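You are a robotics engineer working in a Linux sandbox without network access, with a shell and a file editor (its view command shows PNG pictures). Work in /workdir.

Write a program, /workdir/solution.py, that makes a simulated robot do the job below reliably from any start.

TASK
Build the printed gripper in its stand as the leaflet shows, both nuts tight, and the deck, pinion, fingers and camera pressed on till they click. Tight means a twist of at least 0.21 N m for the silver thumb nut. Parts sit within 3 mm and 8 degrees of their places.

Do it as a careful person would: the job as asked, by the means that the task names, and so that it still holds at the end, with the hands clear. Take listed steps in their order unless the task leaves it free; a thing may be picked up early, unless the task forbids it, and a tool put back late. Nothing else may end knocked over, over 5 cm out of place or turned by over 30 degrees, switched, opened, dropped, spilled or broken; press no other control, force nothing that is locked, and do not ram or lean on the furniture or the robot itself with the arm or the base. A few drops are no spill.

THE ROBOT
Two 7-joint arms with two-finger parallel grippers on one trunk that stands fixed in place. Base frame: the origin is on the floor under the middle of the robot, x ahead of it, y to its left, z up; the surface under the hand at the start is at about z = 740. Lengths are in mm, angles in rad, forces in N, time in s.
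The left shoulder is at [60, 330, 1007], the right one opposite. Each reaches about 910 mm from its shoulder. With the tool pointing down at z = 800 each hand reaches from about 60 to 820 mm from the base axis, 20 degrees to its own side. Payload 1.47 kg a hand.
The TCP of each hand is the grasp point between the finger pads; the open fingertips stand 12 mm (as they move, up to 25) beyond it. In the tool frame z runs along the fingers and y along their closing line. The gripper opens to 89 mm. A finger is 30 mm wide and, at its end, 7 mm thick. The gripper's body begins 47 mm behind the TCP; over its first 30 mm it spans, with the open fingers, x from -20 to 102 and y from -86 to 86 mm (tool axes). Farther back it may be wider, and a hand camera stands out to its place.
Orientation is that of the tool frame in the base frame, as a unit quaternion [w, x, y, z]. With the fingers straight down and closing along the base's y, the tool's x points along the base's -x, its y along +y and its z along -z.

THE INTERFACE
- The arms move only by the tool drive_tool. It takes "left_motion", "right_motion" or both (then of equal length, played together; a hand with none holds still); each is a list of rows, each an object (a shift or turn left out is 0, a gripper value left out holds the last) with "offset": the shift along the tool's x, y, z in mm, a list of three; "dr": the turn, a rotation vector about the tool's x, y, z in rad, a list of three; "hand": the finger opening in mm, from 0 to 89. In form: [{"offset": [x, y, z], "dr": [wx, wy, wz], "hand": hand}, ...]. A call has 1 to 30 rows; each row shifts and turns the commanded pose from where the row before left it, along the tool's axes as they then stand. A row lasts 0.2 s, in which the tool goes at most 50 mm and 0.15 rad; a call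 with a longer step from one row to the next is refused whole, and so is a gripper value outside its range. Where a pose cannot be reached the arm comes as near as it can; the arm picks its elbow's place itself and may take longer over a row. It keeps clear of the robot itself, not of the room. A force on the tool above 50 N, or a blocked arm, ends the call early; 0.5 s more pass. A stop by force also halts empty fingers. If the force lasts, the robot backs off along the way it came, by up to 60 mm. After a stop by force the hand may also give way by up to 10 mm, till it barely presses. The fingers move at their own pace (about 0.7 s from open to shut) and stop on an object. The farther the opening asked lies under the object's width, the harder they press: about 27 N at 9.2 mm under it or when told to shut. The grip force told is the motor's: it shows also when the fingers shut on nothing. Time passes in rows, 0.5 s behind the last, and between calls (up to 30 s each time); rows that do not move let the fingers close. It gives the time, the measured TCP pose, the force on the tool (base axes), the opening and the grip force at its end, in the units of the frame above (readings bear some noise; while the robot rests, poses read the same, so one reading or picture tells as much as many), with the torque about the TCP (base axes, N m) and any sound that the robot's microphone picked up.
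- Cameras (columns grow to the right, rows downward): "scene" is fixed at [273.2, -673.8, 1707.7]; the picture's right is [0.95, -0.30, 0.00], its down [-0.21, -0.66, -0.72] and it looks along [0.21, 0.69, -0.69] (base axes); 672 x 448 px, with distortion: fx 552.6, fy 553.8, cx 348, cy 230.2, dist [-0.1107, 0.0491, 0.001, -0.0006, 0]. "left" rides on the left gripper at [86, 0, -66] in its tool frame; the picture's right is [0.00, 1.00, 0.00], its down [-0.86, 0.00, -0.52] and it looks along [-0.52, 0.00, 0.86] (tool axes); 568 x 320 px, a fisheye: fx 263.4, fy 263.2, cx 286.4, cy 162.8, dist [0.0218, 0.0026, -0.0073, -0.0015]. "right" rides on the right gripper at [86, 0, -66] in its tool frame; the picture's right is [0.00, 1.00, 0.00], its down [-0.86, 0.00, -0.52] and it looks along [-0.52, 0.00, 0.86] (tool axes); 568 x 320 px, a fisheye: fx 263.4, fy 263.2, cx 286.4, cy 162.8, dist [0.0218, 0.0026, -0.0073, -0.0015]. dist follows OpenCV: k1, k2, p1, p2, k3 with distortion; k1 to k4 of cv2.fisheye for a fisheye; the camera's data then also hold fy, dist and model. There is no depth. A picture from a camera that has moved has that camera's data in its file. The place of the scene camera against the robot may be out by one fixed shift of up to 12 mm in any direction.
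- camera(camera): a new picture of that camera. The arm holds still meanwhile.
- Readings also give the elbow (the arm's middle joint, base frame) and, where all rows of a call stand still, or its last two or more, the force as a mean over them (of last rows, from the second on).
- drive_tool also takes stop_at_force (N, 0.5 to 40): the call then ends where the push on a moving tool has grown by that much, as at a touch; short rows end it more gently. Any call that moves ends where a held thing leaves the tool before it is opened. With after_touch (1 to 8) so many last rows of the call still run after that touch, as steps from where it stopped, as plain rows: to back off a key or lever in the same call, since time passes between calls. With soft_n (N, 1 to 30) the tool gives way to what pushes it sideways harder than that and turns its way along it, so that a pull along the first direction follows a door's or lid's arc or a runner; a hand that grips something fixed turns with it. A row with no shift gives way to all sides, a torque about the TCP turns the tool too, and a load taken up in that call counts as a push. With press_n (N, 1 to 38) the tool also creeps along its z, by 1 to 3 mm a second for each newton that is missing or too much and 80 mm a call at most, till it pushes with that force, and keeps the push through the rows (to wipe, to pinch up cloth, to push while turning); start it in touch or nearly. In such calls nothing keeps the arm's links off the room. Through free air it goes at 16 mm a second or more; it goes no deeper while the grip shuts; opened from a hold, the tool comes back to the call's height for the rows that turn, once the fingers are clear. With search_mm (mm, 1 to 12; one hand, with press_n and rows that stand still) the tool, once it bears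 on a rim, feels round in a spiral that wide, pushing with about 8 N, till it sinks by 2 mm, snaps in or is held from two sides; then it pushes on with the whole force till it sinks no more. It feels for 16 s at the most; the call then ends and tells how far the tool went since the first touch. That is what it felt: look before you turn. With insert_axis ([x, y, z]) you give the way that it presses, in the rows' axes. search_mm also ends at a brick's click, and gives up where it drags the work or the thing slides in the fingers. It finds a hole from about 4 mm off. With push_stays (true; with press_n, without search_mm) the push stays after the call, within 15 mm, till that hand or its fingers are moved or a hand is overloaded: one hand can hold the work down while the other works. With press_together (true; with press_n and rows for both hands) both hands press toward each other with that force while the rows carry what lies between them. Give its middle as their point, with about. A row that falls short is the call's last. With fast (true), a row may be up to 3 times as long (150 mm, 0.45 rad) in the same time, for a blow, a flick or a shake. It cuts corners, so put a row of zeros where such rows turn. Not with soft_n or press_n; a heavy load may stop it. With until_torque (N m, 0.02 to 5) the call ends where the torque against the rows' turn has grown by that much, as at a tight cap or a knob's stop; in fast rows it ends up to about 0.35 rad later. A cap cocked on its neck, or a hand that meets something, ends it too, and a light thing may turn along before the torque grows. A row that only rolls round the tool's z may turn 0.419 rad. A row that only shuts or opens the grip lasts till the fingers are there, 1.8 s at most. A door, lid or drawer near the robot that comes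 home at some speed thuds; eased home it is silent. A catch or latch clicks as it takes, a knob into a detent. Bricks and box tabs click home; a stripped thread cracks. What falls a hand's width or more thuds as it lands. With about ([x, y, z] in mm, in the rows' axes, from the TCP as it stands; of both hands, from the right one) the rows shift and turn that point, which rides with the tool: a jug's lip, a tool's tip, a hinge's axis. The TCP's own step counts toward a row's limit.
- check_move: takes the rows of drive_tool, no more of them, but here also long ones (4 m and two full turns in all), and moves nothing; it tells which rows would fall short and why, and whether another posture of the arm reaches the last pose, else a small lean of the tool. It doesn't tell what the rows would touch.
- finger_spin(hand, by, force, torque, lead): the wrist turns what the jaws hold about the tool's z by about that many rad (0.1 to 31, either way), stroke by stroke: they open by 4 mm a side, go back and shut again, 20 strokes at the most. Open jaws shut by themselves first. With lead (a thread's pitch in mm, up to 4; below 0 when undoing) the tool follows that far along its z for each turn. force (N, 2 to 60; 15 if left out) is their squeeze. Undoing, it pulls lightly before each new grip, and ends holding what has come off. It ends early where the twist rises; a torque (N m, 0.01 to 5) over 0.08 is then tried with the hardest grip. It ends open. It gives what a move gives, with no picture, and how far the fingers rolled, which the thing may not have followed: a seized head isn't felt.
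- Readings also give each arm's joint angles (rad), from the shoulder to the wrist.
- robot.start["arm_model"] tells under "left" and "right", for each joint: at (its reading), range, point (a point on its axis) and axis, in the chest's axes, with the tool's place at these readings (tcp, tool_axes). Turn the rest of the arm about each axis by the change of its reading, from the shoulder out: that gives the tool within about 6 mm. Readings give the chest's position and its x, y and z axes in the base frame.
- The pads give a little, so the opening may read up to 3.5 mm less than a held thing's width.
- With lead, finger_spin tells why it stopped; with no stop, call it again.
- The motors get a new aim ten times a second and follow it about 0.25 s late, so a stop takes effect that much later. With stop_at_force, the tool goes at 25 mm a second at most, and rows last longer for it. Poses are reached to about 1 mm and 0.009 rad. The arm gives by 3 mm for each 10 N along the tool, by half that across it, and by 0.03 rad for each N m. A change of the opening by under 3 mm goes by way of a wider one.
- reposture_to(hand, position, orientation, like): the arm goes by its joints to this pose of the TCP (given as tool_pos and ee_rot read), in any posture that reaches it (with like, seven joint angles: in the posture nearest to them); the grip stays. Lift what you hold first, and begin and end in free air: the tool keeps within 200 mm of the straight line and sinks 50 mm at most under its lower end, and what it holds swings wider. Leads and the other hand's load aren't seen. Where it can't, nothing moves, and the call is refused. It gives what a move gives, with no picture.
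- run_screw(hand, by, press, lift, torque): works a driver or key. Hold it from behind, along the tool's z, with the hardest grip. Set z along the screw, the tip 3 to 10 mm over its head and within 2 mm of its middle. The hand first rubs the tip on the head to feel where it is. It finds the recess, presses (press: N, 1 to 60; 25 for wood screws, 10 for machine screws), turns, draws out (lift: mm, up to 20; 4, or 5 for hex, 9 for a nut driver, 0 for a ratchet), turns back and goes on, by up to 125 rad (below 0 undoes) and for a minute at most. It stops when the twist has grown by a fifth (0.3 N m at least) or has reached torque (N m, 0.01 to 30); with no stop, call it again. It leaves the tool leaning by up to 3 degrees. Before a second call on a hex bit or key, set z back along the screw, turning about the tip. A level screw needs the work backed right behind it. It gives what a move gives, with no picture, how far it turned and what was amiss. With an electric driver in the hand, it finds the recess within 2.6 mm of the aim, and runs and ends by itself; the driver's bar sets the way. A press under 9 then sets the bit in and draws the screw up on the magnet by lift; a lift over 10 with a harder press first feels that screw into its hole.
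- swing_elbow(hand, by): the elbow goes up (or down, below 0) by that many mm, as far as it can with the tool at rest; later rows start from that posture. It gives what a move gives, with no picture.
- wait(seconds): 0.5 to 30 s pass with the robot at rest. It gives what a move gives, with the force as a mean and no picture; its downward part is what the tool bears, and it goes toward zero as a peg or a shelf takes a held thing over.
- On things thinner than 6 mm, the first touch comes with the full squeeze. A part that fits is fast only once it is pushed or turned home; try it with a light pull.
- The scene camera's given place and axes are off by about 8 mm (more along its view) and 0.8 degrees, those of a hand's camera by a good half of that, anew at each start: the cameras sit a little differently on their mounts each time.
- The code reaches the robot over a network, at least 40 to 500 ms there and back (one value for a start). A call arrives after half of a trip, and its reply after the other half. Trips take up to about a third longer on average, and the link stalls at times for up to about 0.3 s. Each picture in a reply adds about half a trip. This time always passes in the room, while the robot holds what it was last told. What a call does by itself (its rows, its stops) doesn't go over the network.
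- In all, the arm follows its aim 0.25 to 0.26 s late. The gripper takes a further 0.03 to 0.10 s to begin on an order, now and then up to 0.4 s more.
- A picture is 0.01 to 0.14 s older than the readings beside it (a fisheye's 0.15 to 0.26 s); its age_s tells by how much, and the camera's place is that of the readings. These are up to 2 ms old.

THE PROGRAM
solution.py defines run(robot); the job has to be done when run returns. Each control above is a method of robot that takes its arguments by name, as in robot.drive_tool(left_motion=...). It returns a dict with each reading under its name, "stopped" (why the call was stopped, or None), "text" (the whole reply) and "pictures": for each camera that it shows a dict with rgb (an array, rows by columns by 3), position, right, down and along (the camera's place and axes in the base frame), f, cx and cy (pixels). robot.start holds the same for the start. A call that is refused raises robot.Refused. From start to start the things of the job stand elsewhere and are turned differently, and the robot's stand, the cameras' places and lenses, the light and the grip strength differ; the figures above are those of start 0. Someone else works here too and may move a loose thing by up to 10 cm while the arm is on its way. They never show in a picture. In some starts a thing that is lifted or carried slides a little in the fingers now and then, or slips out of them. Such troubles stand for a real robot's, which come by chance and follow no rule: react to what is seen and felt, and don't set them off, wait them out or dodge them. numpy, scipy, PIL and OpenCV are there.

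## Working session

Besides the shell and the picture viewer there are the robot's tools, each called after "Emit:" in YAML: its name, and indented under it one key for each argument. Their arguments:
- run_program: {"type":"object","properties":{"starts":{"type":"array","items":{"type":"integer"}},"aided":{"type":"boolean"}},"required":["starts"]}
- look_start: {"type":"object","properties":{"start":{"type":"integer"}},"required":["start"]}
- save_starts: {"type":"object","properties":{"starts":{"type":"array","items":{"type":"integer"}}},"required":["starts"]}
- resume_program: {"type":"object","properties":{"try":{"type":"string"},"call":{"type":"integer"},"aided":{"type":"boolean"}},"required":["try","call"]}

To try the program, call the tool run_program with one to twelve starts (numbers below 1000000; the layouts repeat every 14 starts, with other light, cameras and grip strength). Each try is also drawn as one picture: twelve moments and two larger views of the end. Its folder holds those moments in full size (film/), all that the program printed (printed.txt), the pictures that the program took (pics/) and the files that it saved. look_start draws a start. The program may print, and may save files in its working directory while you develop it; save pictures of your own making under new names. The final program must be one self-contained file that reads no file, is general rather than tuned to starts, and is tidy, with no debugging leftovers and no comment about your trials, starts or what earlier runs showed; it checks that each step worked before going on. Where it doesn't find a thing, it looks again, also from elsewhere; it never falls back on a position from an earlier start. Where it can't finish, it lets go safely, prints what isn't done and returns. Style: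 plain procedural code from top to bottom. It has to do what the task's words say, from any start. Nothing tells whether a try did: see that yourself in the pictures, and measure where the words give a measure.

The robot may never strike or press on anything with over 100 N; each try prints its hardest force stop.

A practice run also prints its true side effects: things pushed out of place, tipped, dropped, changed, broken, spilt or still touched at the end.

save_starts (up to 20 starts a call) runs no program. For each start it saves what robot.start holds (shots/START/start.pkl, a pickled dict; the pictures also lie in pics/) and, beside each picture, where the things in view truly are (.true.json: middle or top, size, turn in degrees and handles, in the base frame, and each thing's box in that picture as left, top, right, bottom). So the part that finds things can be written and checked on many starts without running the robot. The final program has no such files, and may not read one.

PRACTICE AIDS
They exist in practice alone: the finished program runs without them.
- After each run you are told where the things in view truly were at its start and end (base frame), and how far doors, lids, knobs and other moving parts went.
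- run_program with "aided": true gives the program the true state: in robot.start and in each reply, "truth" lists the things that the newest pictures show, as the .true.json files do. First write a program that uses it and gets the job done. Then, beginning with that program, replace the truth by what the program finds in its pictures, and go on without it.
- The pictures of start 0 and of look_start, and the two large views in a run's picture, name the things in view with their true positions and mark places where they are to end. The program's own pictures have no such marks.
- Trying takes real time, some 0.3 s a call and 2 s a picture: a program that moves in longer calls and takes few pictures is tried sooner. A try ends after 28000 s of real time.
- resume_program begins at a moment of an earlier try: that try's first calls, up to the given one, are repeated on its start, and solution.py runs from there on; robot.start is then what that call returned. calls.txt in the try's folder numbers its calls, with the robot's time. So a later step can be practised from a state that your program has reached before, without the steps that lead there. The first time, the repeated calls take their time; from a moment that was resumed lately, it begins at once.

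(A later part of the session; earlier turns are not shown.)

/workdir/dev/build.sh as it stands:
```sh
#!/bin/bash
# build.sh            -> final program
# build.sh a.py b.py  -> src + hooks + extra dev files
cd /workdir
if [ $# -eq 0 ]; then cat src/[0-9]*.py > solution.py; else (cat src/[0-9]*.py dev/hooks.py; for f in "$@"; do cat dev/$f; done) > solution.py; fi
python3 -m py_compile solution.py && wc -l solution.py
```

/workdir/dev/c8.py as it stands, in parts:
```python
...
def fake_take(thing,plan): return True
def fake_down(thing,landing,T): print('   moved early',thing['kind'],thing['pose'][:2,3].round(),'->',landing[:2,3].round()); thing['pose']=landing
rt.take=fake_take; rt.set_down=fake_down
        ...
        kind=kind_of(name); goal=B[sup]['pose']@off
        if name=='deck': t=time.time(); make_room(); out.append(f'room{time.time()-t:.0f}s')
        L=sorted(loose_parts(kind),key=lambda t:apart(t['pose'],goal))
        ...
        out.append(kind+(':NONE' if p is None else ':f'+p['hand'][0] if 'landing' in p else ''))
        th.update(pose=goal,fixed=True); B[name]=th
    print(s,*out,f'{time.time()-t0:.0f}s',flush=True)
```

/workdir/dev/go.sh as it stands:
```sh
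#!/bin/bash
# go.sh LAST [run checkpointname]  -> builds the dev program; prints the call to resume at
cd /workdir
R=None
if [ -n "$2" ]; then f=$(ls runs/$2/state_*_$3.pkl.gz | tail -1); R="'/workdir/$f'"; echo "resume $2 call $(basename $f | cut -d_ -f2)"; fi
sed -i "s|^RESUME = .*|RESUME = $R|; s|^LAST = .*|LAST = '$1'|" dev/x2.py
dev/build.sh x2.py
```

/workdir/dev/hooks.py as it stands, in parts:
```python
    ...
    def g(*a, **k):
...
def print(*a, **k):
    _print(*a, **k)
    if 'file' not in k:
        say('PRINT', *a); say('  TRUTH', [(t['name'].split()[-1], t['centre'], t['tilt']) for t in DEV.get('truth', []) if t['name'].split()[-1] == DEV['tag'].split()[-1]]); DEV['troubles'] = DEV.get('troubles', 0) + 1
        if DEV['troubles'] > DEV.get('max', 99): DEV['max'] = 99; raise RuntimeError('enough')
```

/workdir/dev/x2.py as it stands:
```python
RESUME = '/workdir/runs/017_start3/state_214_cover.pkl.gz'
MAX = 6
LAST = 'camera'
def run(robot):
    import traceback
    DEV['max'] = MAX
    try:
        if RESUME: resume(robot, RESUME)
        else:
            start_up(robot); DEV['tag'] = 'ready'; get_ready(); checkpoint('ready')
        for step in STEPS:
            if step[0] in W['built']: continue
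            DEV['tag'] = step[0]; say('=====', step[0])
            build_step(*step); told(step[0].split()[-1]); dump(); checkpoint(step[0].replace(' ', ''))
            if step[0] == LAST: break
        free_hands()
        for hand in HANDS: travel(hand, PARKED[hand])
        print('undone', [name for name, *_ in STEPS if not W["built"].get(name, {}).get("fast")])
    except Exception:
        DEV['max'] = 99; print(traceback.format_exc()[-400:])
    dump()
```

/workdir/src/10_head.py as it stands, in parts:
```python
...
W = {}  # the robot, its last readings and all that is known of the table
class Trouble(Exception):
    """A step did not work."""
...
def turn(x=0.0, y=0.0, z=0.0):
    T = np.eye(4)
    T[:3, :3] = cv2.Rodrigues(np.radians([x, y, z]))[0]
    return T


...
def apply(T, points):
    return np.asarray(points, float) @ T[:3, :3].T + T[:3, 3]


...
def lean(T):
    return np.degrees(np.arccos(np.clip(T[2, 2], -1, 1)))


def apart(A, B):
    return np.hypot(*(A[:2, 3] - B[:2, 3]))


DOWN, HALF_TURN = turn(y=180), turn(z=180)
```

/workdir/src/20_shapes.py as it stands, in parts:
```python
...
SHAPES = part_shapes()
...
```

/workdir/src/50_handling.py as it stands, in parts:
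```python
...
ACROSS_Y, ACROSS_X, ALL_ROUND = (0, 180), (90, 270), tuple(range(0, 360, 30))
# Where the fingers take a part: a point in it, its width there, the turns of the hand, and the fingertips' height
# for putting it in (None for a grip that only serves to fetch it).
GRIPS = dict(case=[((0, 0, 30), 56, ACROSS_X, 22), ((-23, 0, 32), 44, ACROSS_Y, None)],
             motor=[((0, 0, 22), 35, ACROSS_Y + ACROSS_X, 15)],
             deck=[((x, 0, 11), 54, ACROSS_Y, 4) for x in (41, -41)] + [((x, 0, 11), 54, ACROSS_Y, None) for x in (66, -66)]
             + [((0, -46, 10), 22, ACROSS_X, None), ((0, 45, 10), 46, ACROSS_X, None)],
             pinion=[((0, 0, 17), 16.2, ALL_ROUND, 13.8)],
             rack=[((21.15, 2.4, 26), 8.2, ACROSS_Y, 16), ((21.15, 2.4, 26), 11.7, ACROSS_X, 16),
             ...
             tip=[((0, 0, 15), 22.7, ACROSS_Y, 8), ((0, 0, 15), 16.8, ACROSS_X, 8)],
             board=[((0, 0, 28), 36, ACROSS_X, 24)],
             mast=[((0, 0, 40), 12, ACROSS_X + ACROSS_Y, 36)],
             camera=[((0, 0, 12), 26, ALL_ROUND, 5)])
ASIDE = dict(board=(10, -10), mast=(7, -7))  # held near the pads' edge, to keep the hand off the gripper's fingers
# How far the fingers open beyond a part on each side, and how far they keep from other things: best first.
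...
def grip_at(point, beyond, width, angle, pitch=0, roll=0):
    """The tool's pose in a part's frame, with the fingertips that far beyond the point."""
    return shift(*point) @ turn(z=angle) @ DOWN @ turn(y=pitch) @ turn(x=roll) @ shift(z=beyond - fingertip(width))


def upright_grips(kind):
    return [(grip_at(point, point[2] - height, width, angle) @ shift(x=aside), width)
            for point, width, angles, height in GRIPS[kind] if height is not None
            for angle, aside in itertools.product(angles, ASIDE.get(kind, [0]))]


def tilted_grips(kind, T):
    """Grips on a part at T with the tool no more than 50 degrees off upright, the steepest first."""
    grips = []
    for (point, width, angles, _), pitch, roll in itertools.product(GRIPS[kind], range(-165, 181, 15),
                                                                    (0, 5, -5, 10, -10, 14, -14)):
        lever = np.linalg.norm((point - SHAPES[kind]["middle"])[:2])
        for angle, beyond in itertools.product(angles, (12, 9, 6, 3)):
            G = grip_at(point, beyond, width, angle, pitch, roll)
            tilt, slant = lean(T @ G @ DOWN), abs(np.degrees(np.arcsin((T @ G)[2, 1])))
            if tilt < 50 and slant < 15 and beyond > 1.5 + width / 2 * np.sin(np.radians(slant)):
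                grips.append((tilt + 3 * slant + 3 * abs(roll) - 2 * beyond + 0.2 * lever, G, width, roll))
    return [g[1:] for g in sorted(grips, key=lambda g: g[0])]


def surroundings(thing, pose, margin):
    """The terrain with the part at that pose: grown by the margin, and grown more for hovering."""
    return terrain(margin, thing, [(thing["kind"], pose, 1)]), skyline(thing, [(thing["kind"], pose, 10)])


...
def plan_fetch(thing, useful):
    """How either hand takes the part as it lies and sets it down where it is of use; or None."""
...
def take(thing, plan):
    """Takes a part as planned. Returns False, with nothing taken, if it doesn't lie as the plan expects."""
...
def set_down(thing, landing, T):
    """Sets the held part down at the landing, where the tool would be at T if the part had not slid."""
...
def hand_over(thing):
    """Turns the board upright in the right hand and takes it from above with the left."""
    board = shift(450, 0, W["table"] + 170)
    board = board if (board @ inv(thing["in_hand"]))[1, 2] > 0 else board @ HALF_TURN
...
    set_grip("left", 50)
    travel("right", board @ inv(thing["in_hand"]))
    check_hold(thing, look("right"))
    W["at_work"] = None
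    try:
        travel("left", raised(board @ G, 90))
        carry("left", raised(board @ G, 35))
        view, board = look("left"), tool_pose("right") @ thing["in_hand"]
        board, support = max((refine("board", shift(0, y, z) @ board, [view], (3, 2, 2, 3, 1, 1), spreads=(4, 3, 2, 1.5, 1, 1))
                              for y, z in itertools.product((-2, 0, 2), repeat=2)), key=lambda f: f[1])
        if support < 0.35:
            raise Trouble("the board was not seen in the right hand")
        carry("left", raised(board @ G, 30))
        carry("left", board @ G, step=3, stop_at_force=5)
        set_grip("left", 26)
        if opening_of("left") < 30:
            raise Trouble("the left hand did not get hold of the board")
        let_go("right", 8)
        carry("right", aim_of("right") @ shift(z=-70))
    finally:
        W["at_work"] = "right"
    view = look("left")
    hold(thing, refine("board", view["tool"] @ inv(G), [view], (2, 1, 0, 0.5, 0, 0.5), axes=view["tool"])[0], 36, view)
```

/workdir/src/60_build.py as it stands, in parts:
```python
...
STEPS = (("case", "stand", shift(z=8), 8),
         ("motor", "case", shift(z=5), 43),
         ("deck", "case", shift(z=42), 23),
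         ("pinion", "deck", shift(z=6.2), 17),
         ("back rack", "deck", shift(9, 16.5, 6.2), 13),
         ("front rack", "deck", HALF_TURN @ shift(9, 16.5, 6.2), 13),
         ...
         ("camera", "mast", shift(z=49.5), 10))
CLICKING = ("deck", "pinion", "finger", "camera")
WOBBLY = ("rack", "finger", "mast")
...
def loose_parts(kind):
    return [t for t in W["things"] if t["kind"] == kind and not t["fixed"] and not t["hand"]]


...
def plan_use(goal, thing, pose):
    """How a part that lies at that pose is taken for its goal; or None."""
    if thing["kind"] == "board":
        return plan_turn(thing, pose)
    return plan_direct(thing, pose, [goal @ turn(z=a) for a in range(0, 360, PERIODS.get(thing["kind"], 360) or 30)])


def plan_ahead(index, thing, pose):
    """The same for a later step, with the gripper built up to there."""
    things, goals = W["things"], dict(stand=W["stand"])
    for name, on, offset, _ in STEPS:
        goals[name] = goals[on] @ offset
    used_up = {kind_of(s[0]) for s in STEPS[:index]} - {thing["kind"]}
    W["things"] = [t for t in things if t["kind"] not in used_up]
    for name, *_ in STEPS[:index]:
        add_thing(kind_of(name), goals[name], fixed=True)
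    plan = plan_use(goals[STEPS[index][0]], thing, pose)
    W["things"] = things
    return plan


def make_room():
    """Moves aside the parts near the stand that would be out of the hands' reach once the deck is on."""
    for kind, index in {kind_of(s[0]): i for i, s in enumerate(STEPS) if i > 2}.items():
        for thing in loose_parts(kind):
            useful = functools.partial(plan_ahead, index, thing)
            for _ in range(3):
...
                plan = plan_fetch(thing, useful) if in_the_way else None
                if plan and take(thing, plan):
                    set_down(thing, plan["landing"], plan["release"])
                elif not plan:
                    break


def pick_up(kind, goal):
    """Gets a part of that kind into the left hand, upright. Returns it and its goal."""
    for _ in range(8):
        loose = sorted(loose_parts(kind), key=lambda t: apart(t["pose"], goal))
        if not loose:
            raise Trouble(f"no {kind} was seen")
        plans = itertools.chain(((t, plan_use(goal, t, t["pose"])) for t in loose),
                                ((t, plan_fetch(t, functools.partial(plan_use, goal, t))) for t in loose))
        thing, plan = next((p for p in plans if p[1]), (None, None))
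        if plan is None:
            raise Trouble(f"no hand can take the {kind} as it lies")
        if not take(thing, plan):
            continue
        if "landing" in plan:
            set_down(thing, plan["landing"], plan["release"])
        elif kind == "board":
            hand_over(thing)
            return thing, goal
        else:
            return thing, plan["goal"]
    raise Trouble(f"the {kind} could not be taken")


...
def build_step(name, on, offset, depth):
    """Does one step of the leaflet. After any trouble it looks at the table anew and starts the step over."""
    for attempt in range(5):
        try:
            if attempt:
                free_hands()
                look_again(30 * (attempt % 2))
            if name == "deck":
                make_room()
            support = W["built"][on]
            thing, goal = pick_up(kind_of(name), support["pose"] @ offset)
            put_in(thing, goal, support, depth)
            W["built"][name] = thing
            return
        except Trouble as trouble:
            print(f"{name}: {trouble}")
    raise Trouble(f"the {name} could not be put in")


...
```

```bash
cd /workdir; python3 - <<'E'
p='src/50_handling.py'; s=open(p).read()
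s=s.replace("board=[((0, 0, 28), 36, ACROSS_X, 24)],","board=[((0, -22, 0), 36, ACROSS_X, None), ((0, -20, 0), 40, ACROSS_Y, None)],")
s=s.replace('''# Where the fingers take a part: a point in it, its width there, the turns of the hand, and the fingertips' height
# for putting it in (None for a grip that only serves to fetch it).''','''# Where the fingers take a part as it rests on the table: a point in it, its width there, the turns of the hand, and
# the fingertips' height for putting it in (None for a grip that only serves to fetch it).''')
s=s.replace("ASIDE = dict(board=(10, -10), mast=(7, -7))","ASIDE = dict(mast=(7, -7))")
i=s.index('def tilted_grips'); j=s.index('def surroundings')
s=s[:i]+'''def tilted_grips(kind, T):
    """Grips on a part at T with the tool no more than 50 degrees off upright, the steepest and deepest first."""
    frame = turn(x=-90 * (kind == "board"))
    depths = (12, 9, 6, 3) + (2, 0, -3) * (kind in ("board", "cover"))  # a plate can be held by the pads' corners
    grips = []
    for (point, width, angles, _), pitch, roll in itertools.product(GRIPS[kind], range(-165, 181, 15),
                                                                    (0, 5, -5, 10, -10, 14, -14)):
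        lever = np.linalg.norm((apply(frame, point) - SHAPES[kind]["middle"])[:2])
        for angle, beyond in itertools.product(angles, depths):
            G = frame @ grip_at(point, beyond, width, angle, pitch, roll)
            tilt, slant = lean(T @ G @ DOWN), abs(np.degrees(np.arcsin((T @ G)[2, 1])))
            bite = beyond + (beyond < 3) * 16 * abs((T @ G)[2, 0]) - width / 2 * np.sin(np.radians(slant))
            if tilt < 50 and slant < 15 and bite > (3 if kind == "board" else 1):
                grips.append((tilt + 3 * slant + 3 * abs(roll) - 2 * beyond + 0.2 * lever, G, width, roll))
    return [g[1:] for g in sorted(grips, key=lambda g: g[0])]


'''+s[j:]
s=s.replace('''    G = next(G for G, _ in upright_grips("board") if (board @ G)[1, 0] > 0 and G[1, 3] > 0)
''','''    G = max((grip_at((0, 10, 28), 4, 36, angle) for angle in ACROSS_X), key=lambda G: (board @ G)[1, 0])
''')
open(p,'w').write(s)
p='src/60_build.py'; s=open(p).read()
i=s.index('def make_room'); j=s.index('        if not take(thing, plan):\n            continue')
s=s[:i]+'''def make_room():
    """Moves aside the parts near the stand that would be out of the hands' reach once the deck is on."""
    for thing in [t for kind, index in LAST_STEP.items() if index > LAST_STEP["deck"] for t in loose_parts(kind)]:
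        useful = functools.partial(plan_ahead, thing)
        for _ in range(3):
            in_the_way = apart(thing["pose"], W["stand"]) < 220 and not useful(thing["pose"])
            plan = plan_fetch(thing, useful) if in_the_way else None
            if plan is None:
                break
            if take(thing, plan):
                set_down(thing, plan["landing"], plan["release"])


def plans_for(kind, goal):
    """Ways toward having a part of that kind in the hand: take one, fetch one, or move a neighbour out of the way."""
    loose = sorted(loose_parts(kind), key=lambda t: apart(t["pose"], goal))
    if not loose:
        raise Trouble(f"no {kind} was seen")
    for thing in loose:
        yield thing, plan_use(goal, thing, thing["pose"])
    for thing in loose:
        yield thing, plan_fetch(thing, functools.partial(plan_use, goal, thing))
    place = loose[0]["pose"]
    for other in sorted((t for k in LAST_STEP for t in loose_parts(k)), key=lambda t: apart(t["pose"], place))[1:]:
        if apart(other["pose"], place) < 150:
            yield other, plan_fetch(other, lambda P: apart(P, place) > 150 and plan_ahead(other, P))


def pick_up(kind, goal):
    """Gets a part of that kind into the left hand, upright. Returns it and its goal."""
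    for _ in range(8):
        thing, plan = next((p for p in plans_for(kind, goal) if p[1]), (None, None))
        if plan is None:
            raise Trouble(f"no hand can take the {kind} as it lies")
'''+s[j:]
s=s.replace('''def plan_ahead(index, thing, pose):
    """The same for a later step, with the gripper built up to there."""
    things, goals = W["things"], dict(stand=W["stand"])
''','''def plan_ahead(thing, pose):
    """The same for the last step that takes such a part, with the gripper built up to there."""
    things, goals, index = W["things"], dict(stand=W["stand"]), LAST_STEP[thing["kind"]]
''')
s=s.replace('''CLICKING =''','''LAST_STEP = {step[0].split()[-1]: index for index, step in enumerate(STEPS)}
CLICKING =''')
s=s.replace('if name == "deck":\n                make_room()','if name in ("case", "deck"):\n                make_room()')
open(p,'w').write(s)
p='dev/c8.py'; s=open(p).read()
i=s.index("        if name=='deck'"); j=s.index("        th.update(pose=goal")
s=s[:i]+'''        if name in('case','deck'): t=time.time(); make_room(); out.append(f'room{time.time()-t:.0f}s')
        for _ in range(4):
            th,p=next((p for p in plans_for(kind,goal) if p[1]),(loose_parts(kind)[0],None))
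            if p is None or 'landing' not in p: out.append(kind+(':NONE' if p is None else '')); break
            out.append(f"[{th['kind']} {p['hand'][0]} t{lean(th['pose']@p['grip']@DOWN):.0f}]"); th['pose']=p['landing']
'''+s[j:]
s=s.replace("print('   moved early',thing['kind'],thing['pose'][:2,3].round(),'->',landing[:2,3].round())","out.append('<'+thing['kind']+'>')")
open(p,'w').write(s)
E
cd dev; (python3 c8.py 0 1 2 3 4 5 > /tmp/o0 2>&1 &); python3 c8.py 6 7 8 9 10 11; sleep 15; cat /tmp/o0
```

```text
6 <cover> room4s case motor room1s deck pinion rack rack cover nut nut finger finger tip tip board [mast r t0] mast camera 7s
7 <cover> <finger> room4s case motor room1s deck pinion rack rack cover nut [nut r t0] nut finger finger tip tip board [mast r t0] mast camera 10s
8 <cover> <nut> <board> room4s case motor room0s deck [pinion l t15] pinion rack rack cover nut nut finger finger tip tip board [mast r t0] mast camera 8s
9 <board> room2s case motor room1s [deck l t0] deck pinion rack rack cover nut nut finger [finger r t15] finger tip tip board [mast r t15] mast camera 8s
10 room0s case motor room0s deck [pinion l t15] pinion rack rack cover nut [nut l t30] nut finger [finger l t15] finger tip tip [board l t15] board [mast r t0] mast camera 10s
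11 <rack> <cover> <nut> room9s case motor room0s deck pinion rack rack cover nut [nut r t0] nut finger [finger r t15] finger tip tip board [mast r t30] mast camera 15s
0 <rack> <cover> room3s case motor room1s deck pinion rack rack cover nut nut finger finger tip tip board [mast r t15] mast camera 6s
1 <rack> <cover> <tip> room4s case motor room1s deck pinion rack rack cover nut [nut r t0] nut finger [finger r t0] finger tip tip board [mast r t0] mast camera 9s
2 room1s case [motor l t15] motor room1s deck pinion rack rack cover nut nut finger [finger r t30] finger tip tip board mast camera 5s
3 <cover> room2s case motor room0s deck pinion rack rack cover nut [nut r t0] nut finger [finger r t0] finger tip tip board [mast r t15] mast [camera r t0] camera 8s
4 <rack> <cover> <camera> room4s case motor room1s deck pinion rack rack cover nut nut finger finger [tip r t0] tip [tip r t0] tip [board r t15] board mast camera 10s
5 <cover> <nut> <tip> <board> room10s case motor room1s deck pinion rack rack cover nut nut finger finger tip [tip r t0] tip board [mast r t15] mast camera 14s
```

```bash
cd /workdir; dev/go.sh camera
```

```text
1623 solution.py
```

Emit:
run_program:
  starts: [0,1,2,4,5,6,8,9,10,11,12,13]
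  aided: true

```text
start 0: the simulator could not run this start; take another

start 1: the program ran to its end; ended at 1809 s after 600 calls; force stops 0; side effects: none; picture: runs/020_start1/film.png
truly, at the start (base frame, mm): motor case middle [483.0, 301.0, 764.0], turned 116.0 degrees; stepper motor middle [564.0, 354.0, 770.0], turned 4.0 degrees; deck cover middle [748.0, 122.0, 756.0], turned -96.0 degrees; camera mast middle [695.0, -92.0, 773.0], turned -76.0 degrees; driver board middle [471.0, -23.0, 746.0], turned -169.0 degrees; toothed rack middle [491.0, 408.0, 759.0], turned -46.0 degrees; rubber tip middle [555.0, 251.0, 752.0], turned 106.0 degrees; toothed rack middle [656.0, 70.0, 759.0], turned 137.0 degrees; rubber tip middle [665.0, 211.0, 752.0], turned 54.0 degrees; slide deck middle [715.0, 336.0, 755.0], turned 45.0 degrees; pinion middle [498.0, 118.0, 751.0], turned 91.0 degrees; wrist camera middle [588.0, 20.0, 753.0], turned -8.0 degrees; gripper finger middle [447.0, 200.0, 769.0], turned 69.0 degrees; silver thumb nut middle [500.0, 50.0, 751.0], turned 121.0 degrees; gripper finger middle [516.0, -228.0, 769.0], turned -154.0 degrees; silver thumb nut middle [648.0, -159.0, 751.0], turned -102.0 degrees
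truly, at the end (base frame, mm): motor case middle [605.0, 140.0, 772.0], turned -89.0 degrees; deck cover middle [605.0, 140.0, 811.0], turned 91.0 degrees; camera mast middle [568.0, 139.0, 823.0], turned -89.0 degrees; driver board middle [643.0, 141.0, 813.0], turned -89.0 degrees; rubber tip middle [603.0, 121.0, 868.0], turned -88.0 degrees; rubber tip middle [608.0, 159.0, 868.0], turned 91.0 degrees; slide deck middle [603.0, 140.0, 805.0], turned -89.0 degrees; pinion middle [606.0, 140.0, 807.0], turned 1.0 degrees; wrist camera middle [568.0, 139.0, 856.0], turned 103.0 degrees; gripper finger middle [614.0, 113.0, 847.0], turned -88.0 degrees; silver thumb nut middle [606.0, 66.0, 825.0], turned -178.0 degrees; gripper finger middle [597.0, 167.0, 847.0], turned 91.0 degrees; silver thumb nut middle [604.0, 214.0, 825.0], turned -135.0 degrees; brown mailer left front ear middle [486.0, -484.0, 741.0], turned to -0.0 degrees (shut 90.0, open 0.0); address label middle [576.0, -285.0, 815.0], turned -90.0 degrees; brown mailer left inner wall middle [575.0, -406.0, 741.0], turned to 0.0 degrees (shut 90.0, open 0.0)
truly, parts that move: brown mailer left front ear turns from 90 (shut) to 0 (open) degrees: -0 at the start, -0 to -0 on the way, -0 at the end; brown mailer left inner wall turns from 90 (shut) to 0 (open) degrees: 0 at the start, 0 to 0 on the way, 0 at the end
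left tip: the fingers did not shut on the tip
undone []

start 2: the program ran to its end; ended at 1325 s after 400 calls; force stops 0; side effects: gr board is still touched; picture: runs/020_start2/film.png
truly, at the start (base frame, mm): motor case middle [400.0, 363.0, 764.0], turned -155.0 degrees; stepper motor middle [700.0, 533.0, 770.0], turned 150.0 degrees; deck cover middle [747.0, 134.0, 756.0], turned -91.0 degrees; camera mast middle [662.0, 83.0, 773.0], turned -81.0 degrees; driver board middle [444.0, 200.0, 746.0], turned -33.0 degrees; toothed rack middle [551.0, 475.0, 759.0], turned 64.0 degrees; rubber tip middle [436.0, 90.0, 752.0], turned -156.0 degrees; toothed rack middle [593.0, 382.0, 759.0], turned -137.0 degrees; rubber tip middle [330.0, 122.0, 752.0], turned -61.0 degrees; slide deck middle [734.0, 398.0, 755.0], turned -38.0 degrees; pinion middle [538.0, 176.0, 751.0], turned 17.0 degrees; wrist camera middle [645.0, -34.0, 753.0], turned -174.0 degrees; gripper finger middle [370.0, -18.0, 769.0], turned 2.0 degrees; silver thumb nut middle [475.0, 138.0, 751.0], turned 88.0 degrees; gripper finger middle [832.0, -85.0, 769.0], turned 171.0 degrees; silver thumb nut middle [589.0, 75.0, 751.0], turned -130.0 degrees
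truly, at the end (base frame, mm): motor case middle [605.0, 240.0, 772.0], turned -90.0 degrees; stepper motor middle [606.0, 239.0, 783.0], turned -180.0 degrees; deck cover middle [606.0, 240.0, 811.0], turned -90.0 degrees; camera mast middle [662.0, 83.0, 773.0], turned -81.0 degrees; driver board middle [444.0, 199.0, 882.0], turned -32.0 degrees; toothed rack middle [590.0, 247.0, 815.0], turned 90.0 degrees; rubber tip middle [604.0, 220.0, 868.0], turned -88.0 degrees; rubber tip middle [608.0, 257.0, 868.0], turned 90.0 degrees; slide deck middle [603.0, 240.0, 805.0], turned -90.0 degrees; pinion middle [606.0, 239.0, 807.0], turned 151.0 degrees; wrist camera middle [645.0, -34.0, 753.0], turned -174.0 degrees; gripper finger middle [614.0, 212.0, 847.0], turned -90.0 degrees; silver thumb nut middle [605.0, 314.0, 825.0], turned 91.0 degrees; gripper finger middle [598.0, 265.0, 847.0], turned 90.0 degrees; silver thumb nut middle [606.0, 166.0, 825.0], turned -63.0 degrees; parts block middle [657.0, 112.0, 746.0], turned -81.0 degrees
board: reposture_to was refused: it found no way there; nothing moved
board: there is no place to set the board down
board: there is no place to set the board down
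board: there is no place to set the board down
board: there is no place to set the board down
Traceback (most recent call last):
  File "solution.py", line 1616, in run
    build_step(*step); told(step[0].split()[-1]); dump(); checkpoint(step[0].replace(' ', ''))
    ~~~~~~~~~~^^^^^^^
  File "solution.py", line 1518, in build_step
    raise Trouble(f"the {name} could not be put in")
<run_path>.Trouble: the board could not be put in

start 4: the program ran to its end; ended at 1795 s after 563 calls; force stops 0; side effects: gr board is still touched; picture: runs/020_start4/film.png
truly, at the start (base frame, mm): motor case middle [480.0, 154.0, 764.0], turned 152.0 degrees; stepper motor middle [485.0, 417.0, 770.0], turned 14.0 degrees; deck cover middle [753.0, 86.0, 756.0], turned -93.0 degrees; camera mast middle [662.0, -67.0, 773.0], turned -83.0 degrees; driver board middle [778.0, -51.0, 746.0], turned 2.0 degrees; toothed rack middle [420.0, 244.0, 759.0], turned 100.0 degrees; rubber tip middle [730.0, -149.0, 752.0], turned 117.0 degrees; toothed rack middle [591.0, 23.0, 759.0], turned 56.0 degrees; rubber tip middle [661.0, -175.0, 752.0], turned 175.0 degrees; slide deck middle [602.0, 321.0, 755.0], turned 68.0 degrees; pinion middle [733.0, 342.0, 751.0], turned -23.0 degrees; wrist camera middle [650.0, 52.0, 753.0], turned -137.0 degrees; gripper finger middle [574.0, -61.0, 769.0], turned 27.0 degrees; silver thumb nut middle [736.0, 210.0, 751.0], turned 177.0 degrees; gripper finger middle [480.0, -99.0, 769.0], turned 80.0 degrees; silver thumb nut middle [483.0, 18.0, 751.0], turned 96.0 degrees
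truly, at the end (base frame, mm): motor case middle [605.0, 140.0, 772.0], turned -90.0 degrees; stepper motor middle [605.0, 140.0, 783.0], turned 180.0 degrees; deck cover middle [605.0, 140.0, 811.0], turned -91.0 degrees; camera mast middle [662.0, -67.0, 773.0], turned -83.0 degrees; driver board middle [493.0, 19.0, 881.0], turned -1.0 degrees; toothed rack middle [621.0, 130.0, 815.0], turned -90.0 degrees; rubber tip middle [603.0, 121.0, 868.0], turned 91.0 degrees; toothed rack middle [589.0, 149.0, 815.0], turned 89.0 degrees; rubber tip middle [607.0, 158.0, 868.0], turned -92.0 degrees; slide deck middle [603.0, 140.0, 805.0], turned -90.0 degrees; pinion middle [605.0, 140.0, 807.0], turned 60.0 degrees; wrist camera middle [370.0, 119.0, 753.0], turned -131.0 degrees; gripper finger middle [613.0, 112.0, 847.0], turned -90.0 degrees; silver thumb nut middle [606.0, 214.0, 825.0], turned -153.0 degrees; gripper finger middle [598.0, 167.0, 847.0], turned 89.0 degrees; silver thumb nut middle [605.0, 66.0, 825.0], turned -19.0 degrees
left tip: the fingers did not shut on the tip
board: reposture_to was refused: it found no way there; nothing moved
board: reposture_to was refused: it found no way there; nothing moved
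board: there is no place to set the board down
board: there is no place to set the board down
board: there is no place to set the board down
Traceback (most recent call last):
  File "solution.py", line 1616, in run
    build_step(*step); told(step[0].split()[-1]); dump(); checkpoint(step[0].replace(' ', ''))
    ~~~~~~~~~~^^^^^^^
  File "solution.py", line 1518, in build_step
    raise Trouble(f"the {name} could not be put in")
<run_path>.Trouble: the board could not be put in

start 5: the program ran to its end; ended at 2585 s after 925 calls; force stops 0; side effects: gr tip1 is still touched; picture: runs/020_start5/film.png
truly, at the start (base frame, mm): motor case middle [461.0, 176.0, 764.0], turned 109.0 degrees; stepper motor middle [469.0, -3.0, 770.0], turned -90.0 degrees; deck cover middle [789.0, 106.0, 756.0], turned -95.0 degrees; camera mast middle [797.0, -132.0, 773.0], turned -81.0 degrees; driver board middle [621.0, 278.0, 746.0], turned -58.0 degrees; toothed rack middle [399.0, 356.0, 759.0], turned 25.0 degrees; rubber tip middle [715.0, -43.0, 752.0], turned 55.0 degrees; toothed rack middle [555.0, 41.0, 759.0], turned -160.0 degrees; rubber tip middle [693.0, -131.0, 752.0], turned 133.0 degrees; slide deck middle [745.0, 355.0, 755.0], turned -78.0 degrees; pinion middle [587.0, 412.0, 751.0], turned 144.0 degrees; wrist camera middle [694.0, 178.0, 753.0], turned -84.0 degrees; gripper finger middle [397.0, 164.0, 769.0], turned -179.0 degrees; silver thumb nut middle [721.0, 43.0, 751.0], turned -178.0 degrees; gripper finger middle [431.0, 90.0, 769.0], turned -56.0 degrees; silver thumb nut middle [628.0, 9.0, 751.0], turned -15.0 degrees
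truly, at the end (base frame, mm): motor case middle [605.0, 140.0, 772.0], turned -90.0 degrees; stepper motor middle [606.0, 139.0, 783.0], turned 1.0 degrees; deck cover middle [606.0, 140.0, 811.0], turned 90.0 degrees; camera mast middle [797.0, -132.0, 773.0], turned -81.0 degrees; driver board middle [530.0, -139.0, 746.0], turned -60.0 degrees; rubber tip middle [603.0, 120.0, 868.0], turned 91.0 degrees; rubber tip middle [607.0, 158.0, 892.0], turned 89.0 degrees; slide deck middle [603.0, 140.0, 805.0], turned -90.0 degrees; wrist camera middle [694.0, 178.0, 753.0], turned -84.0 degrees; gripper finger middle [597.0, 165.0, 847.0], turned 90.0 degrees; silver thumb nut middle [605.0, 214.0, 825.0], turned -49.0 degrees; gripper finger middle [613.0, 112.0, 847.0], turned -89.0 degrees; silver thumb nut middle [606.0, 66.0, 825.0], turned 46.0 degrees; cover rest middle [789.0, 106.0, 747.0], turned -95.0 degrees; brown mailer left front ear middle [486.0, -484.0, 741.0], turned to -0.0 degrees (shut 90.0, open 0.0); gripper leaflet middle [944.0, 148.0, 873.0], turned -91.0 degrees
truly, parts that move: brown mailer left front ear turns from 90 (shut) to 0 (open) degrees: -0 at the start, -0 to -0 on the way, -0 at the end
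motor: the motor is not where it was
left tip: the tip slipped out of the fingers
left tip: the tip did not go in
left tip: the tip did not go in
left tip: the tip did not go in
left tip: the tip did not go in
Traceback (most recent call last):
  File "solution.py", line 1616, in run
    build_step(*step); told(step[0].split()[-1]); dump(); checkpoint(step[0].replace(' ', ''))
    ~~~~~~~~~~^^^^^^^
  File "solution.py", line 1518, in build_step
    raise Trouble(f"the {name} could not be put in")
<run_path>.Trouble: the left tip could not be put in

start 6: the program ran to its end; ended at 1569 s after 480 calls; force stops 0; side effects: none; picture: runs/020_start6/film.png
truly, at the start (base frame, mm): motor case middle [391.0, 235.0, 764.0], turned -72.0 degrees; stepper motor middle [644.0, 313.0, 770.0], turned 17.0 degrees; deck cover middle [779.0, 110.0, 756.0], turned -89.0 degrees; camera mast middle [680.0, -163.0, 773.0], turned -70.0 degrees; driver board middle [422.0, -63.0, 746.0], turned -56.0 degrees; toothed rack middle [539.0, 349.0, 759.0], turned 126.0 degrees; rubber tip middle [361.0, -63.0, 752.0], turned 179.0 degrees; toothed rack middle [714.0, 61.0, 759.0], turned 66.0 degrees; rubber tip middle [526.0, -14.0, 752.0], turned -88.0 degrees; slide deck middle [758.0, 370.0, 755.0], turned 113.0 degrees; pinion middle [449.0, 134.0, 751.0], turned -59.0 degrees; wrist camera middle [494.0, -118.0, 753.0], turned -5.0 degrees; gripper finger middle [576.0, -4.0, 769.0], turned 121.0 degrees; silver thumb nut middle [547.0, -100.0, 751.0], turned 139.0 degrees; gripper finger middle [373.0, 2.0, 769.0], turned -148.0 degrees; silver thumb nut middle [508.0, 211.0, 751.0], turned 98.0 degrees
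truly, at the end (base frame, mm): motor case middle [605.0, 140.0, 772.0], turned -90.0 degrees; stepper motor middle [605.0, 139.0, 783.0], turned 90.0 degrees; deck cover middle [605.0, 140.0, 811.0], turned 91.0 degrees; camera mast middle [568.0, 139.0, 823.0], turned -90.0 degrees; driver board middle [643.0, 140.0, 813.0], turned -90.0 degrees; rubber tip middle [608.0, 158.0, 868.0], turned -89.0 degrees; toothed rack middle [621.0, 130.0, 815.0], turned -90.0 degrees; rubber tip middle [603.0, 120.0, 868.0], turned 90.0 degrees; slide deck middle [603.0, 140.0, 805.0], turned -90.0 degrees; pinion middle [605.0, 139.0, 807.0], turned 30.0 degrees; wrist camera middle [568.0, 139.0, 856.0], turned -1.0 degrees; gripper finger middle [613.0, 112.0, 847.0], turned -90.0 degrees; silver thumb nut middle [605.0, 214.0, 825.0], turned -102.0 degrees; gripper finger middle [597.0, 166.0, 847.0], turned 91.0 degrees; silver thumb nut middle [606.0, 66.0, 825.0], turned -49.0 degrees; brown mailer left front ear middle [486.0, -484.0, 741.0], turned to -0.0 degrees (shut 90.0, open 0.0)
truly, parts that move: brown mailer left front ear turns from 90 (shut) to 0 (open) degrees: -0 at the start, -0 to -0 on the way, -0 at the end
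undone []

start 8: the simulator could not run this start; take another

start 9: the simulator could not run this start; take another

start 10: the simulator could not run this start; take another

start 11: the simulator could not run this start; take another

start 12: the simulator could not run this start; take another

start 13: the simulator could not run this start; take another
```

```bash
cd /workdir; ls; ls runs | tail -20; wc -l src/*.py
```

```text
__pycache__
dev
pics
runs
shots
solution.py
src
start0
tmp
012_start3
013_start3
014_start3
015_start3
016_start3
017_start3
018_start3
019_start3
020_start0
020_start1
020_start10
020_start11
020_start12
020_start13
020_start2
020_start4
020_start5
020_start6
020_start8
020_start9
   72 src/10_head.py
  141 src/20_shapes.py
  126 src/25_arms.py
  140 src/30_vision.py
  214 src/35_find.py
  122 src/40_travel.py
  119 src/45_survey.py
  292 src/50_handling.py
  310 src/60_build.py
 1536 total
```

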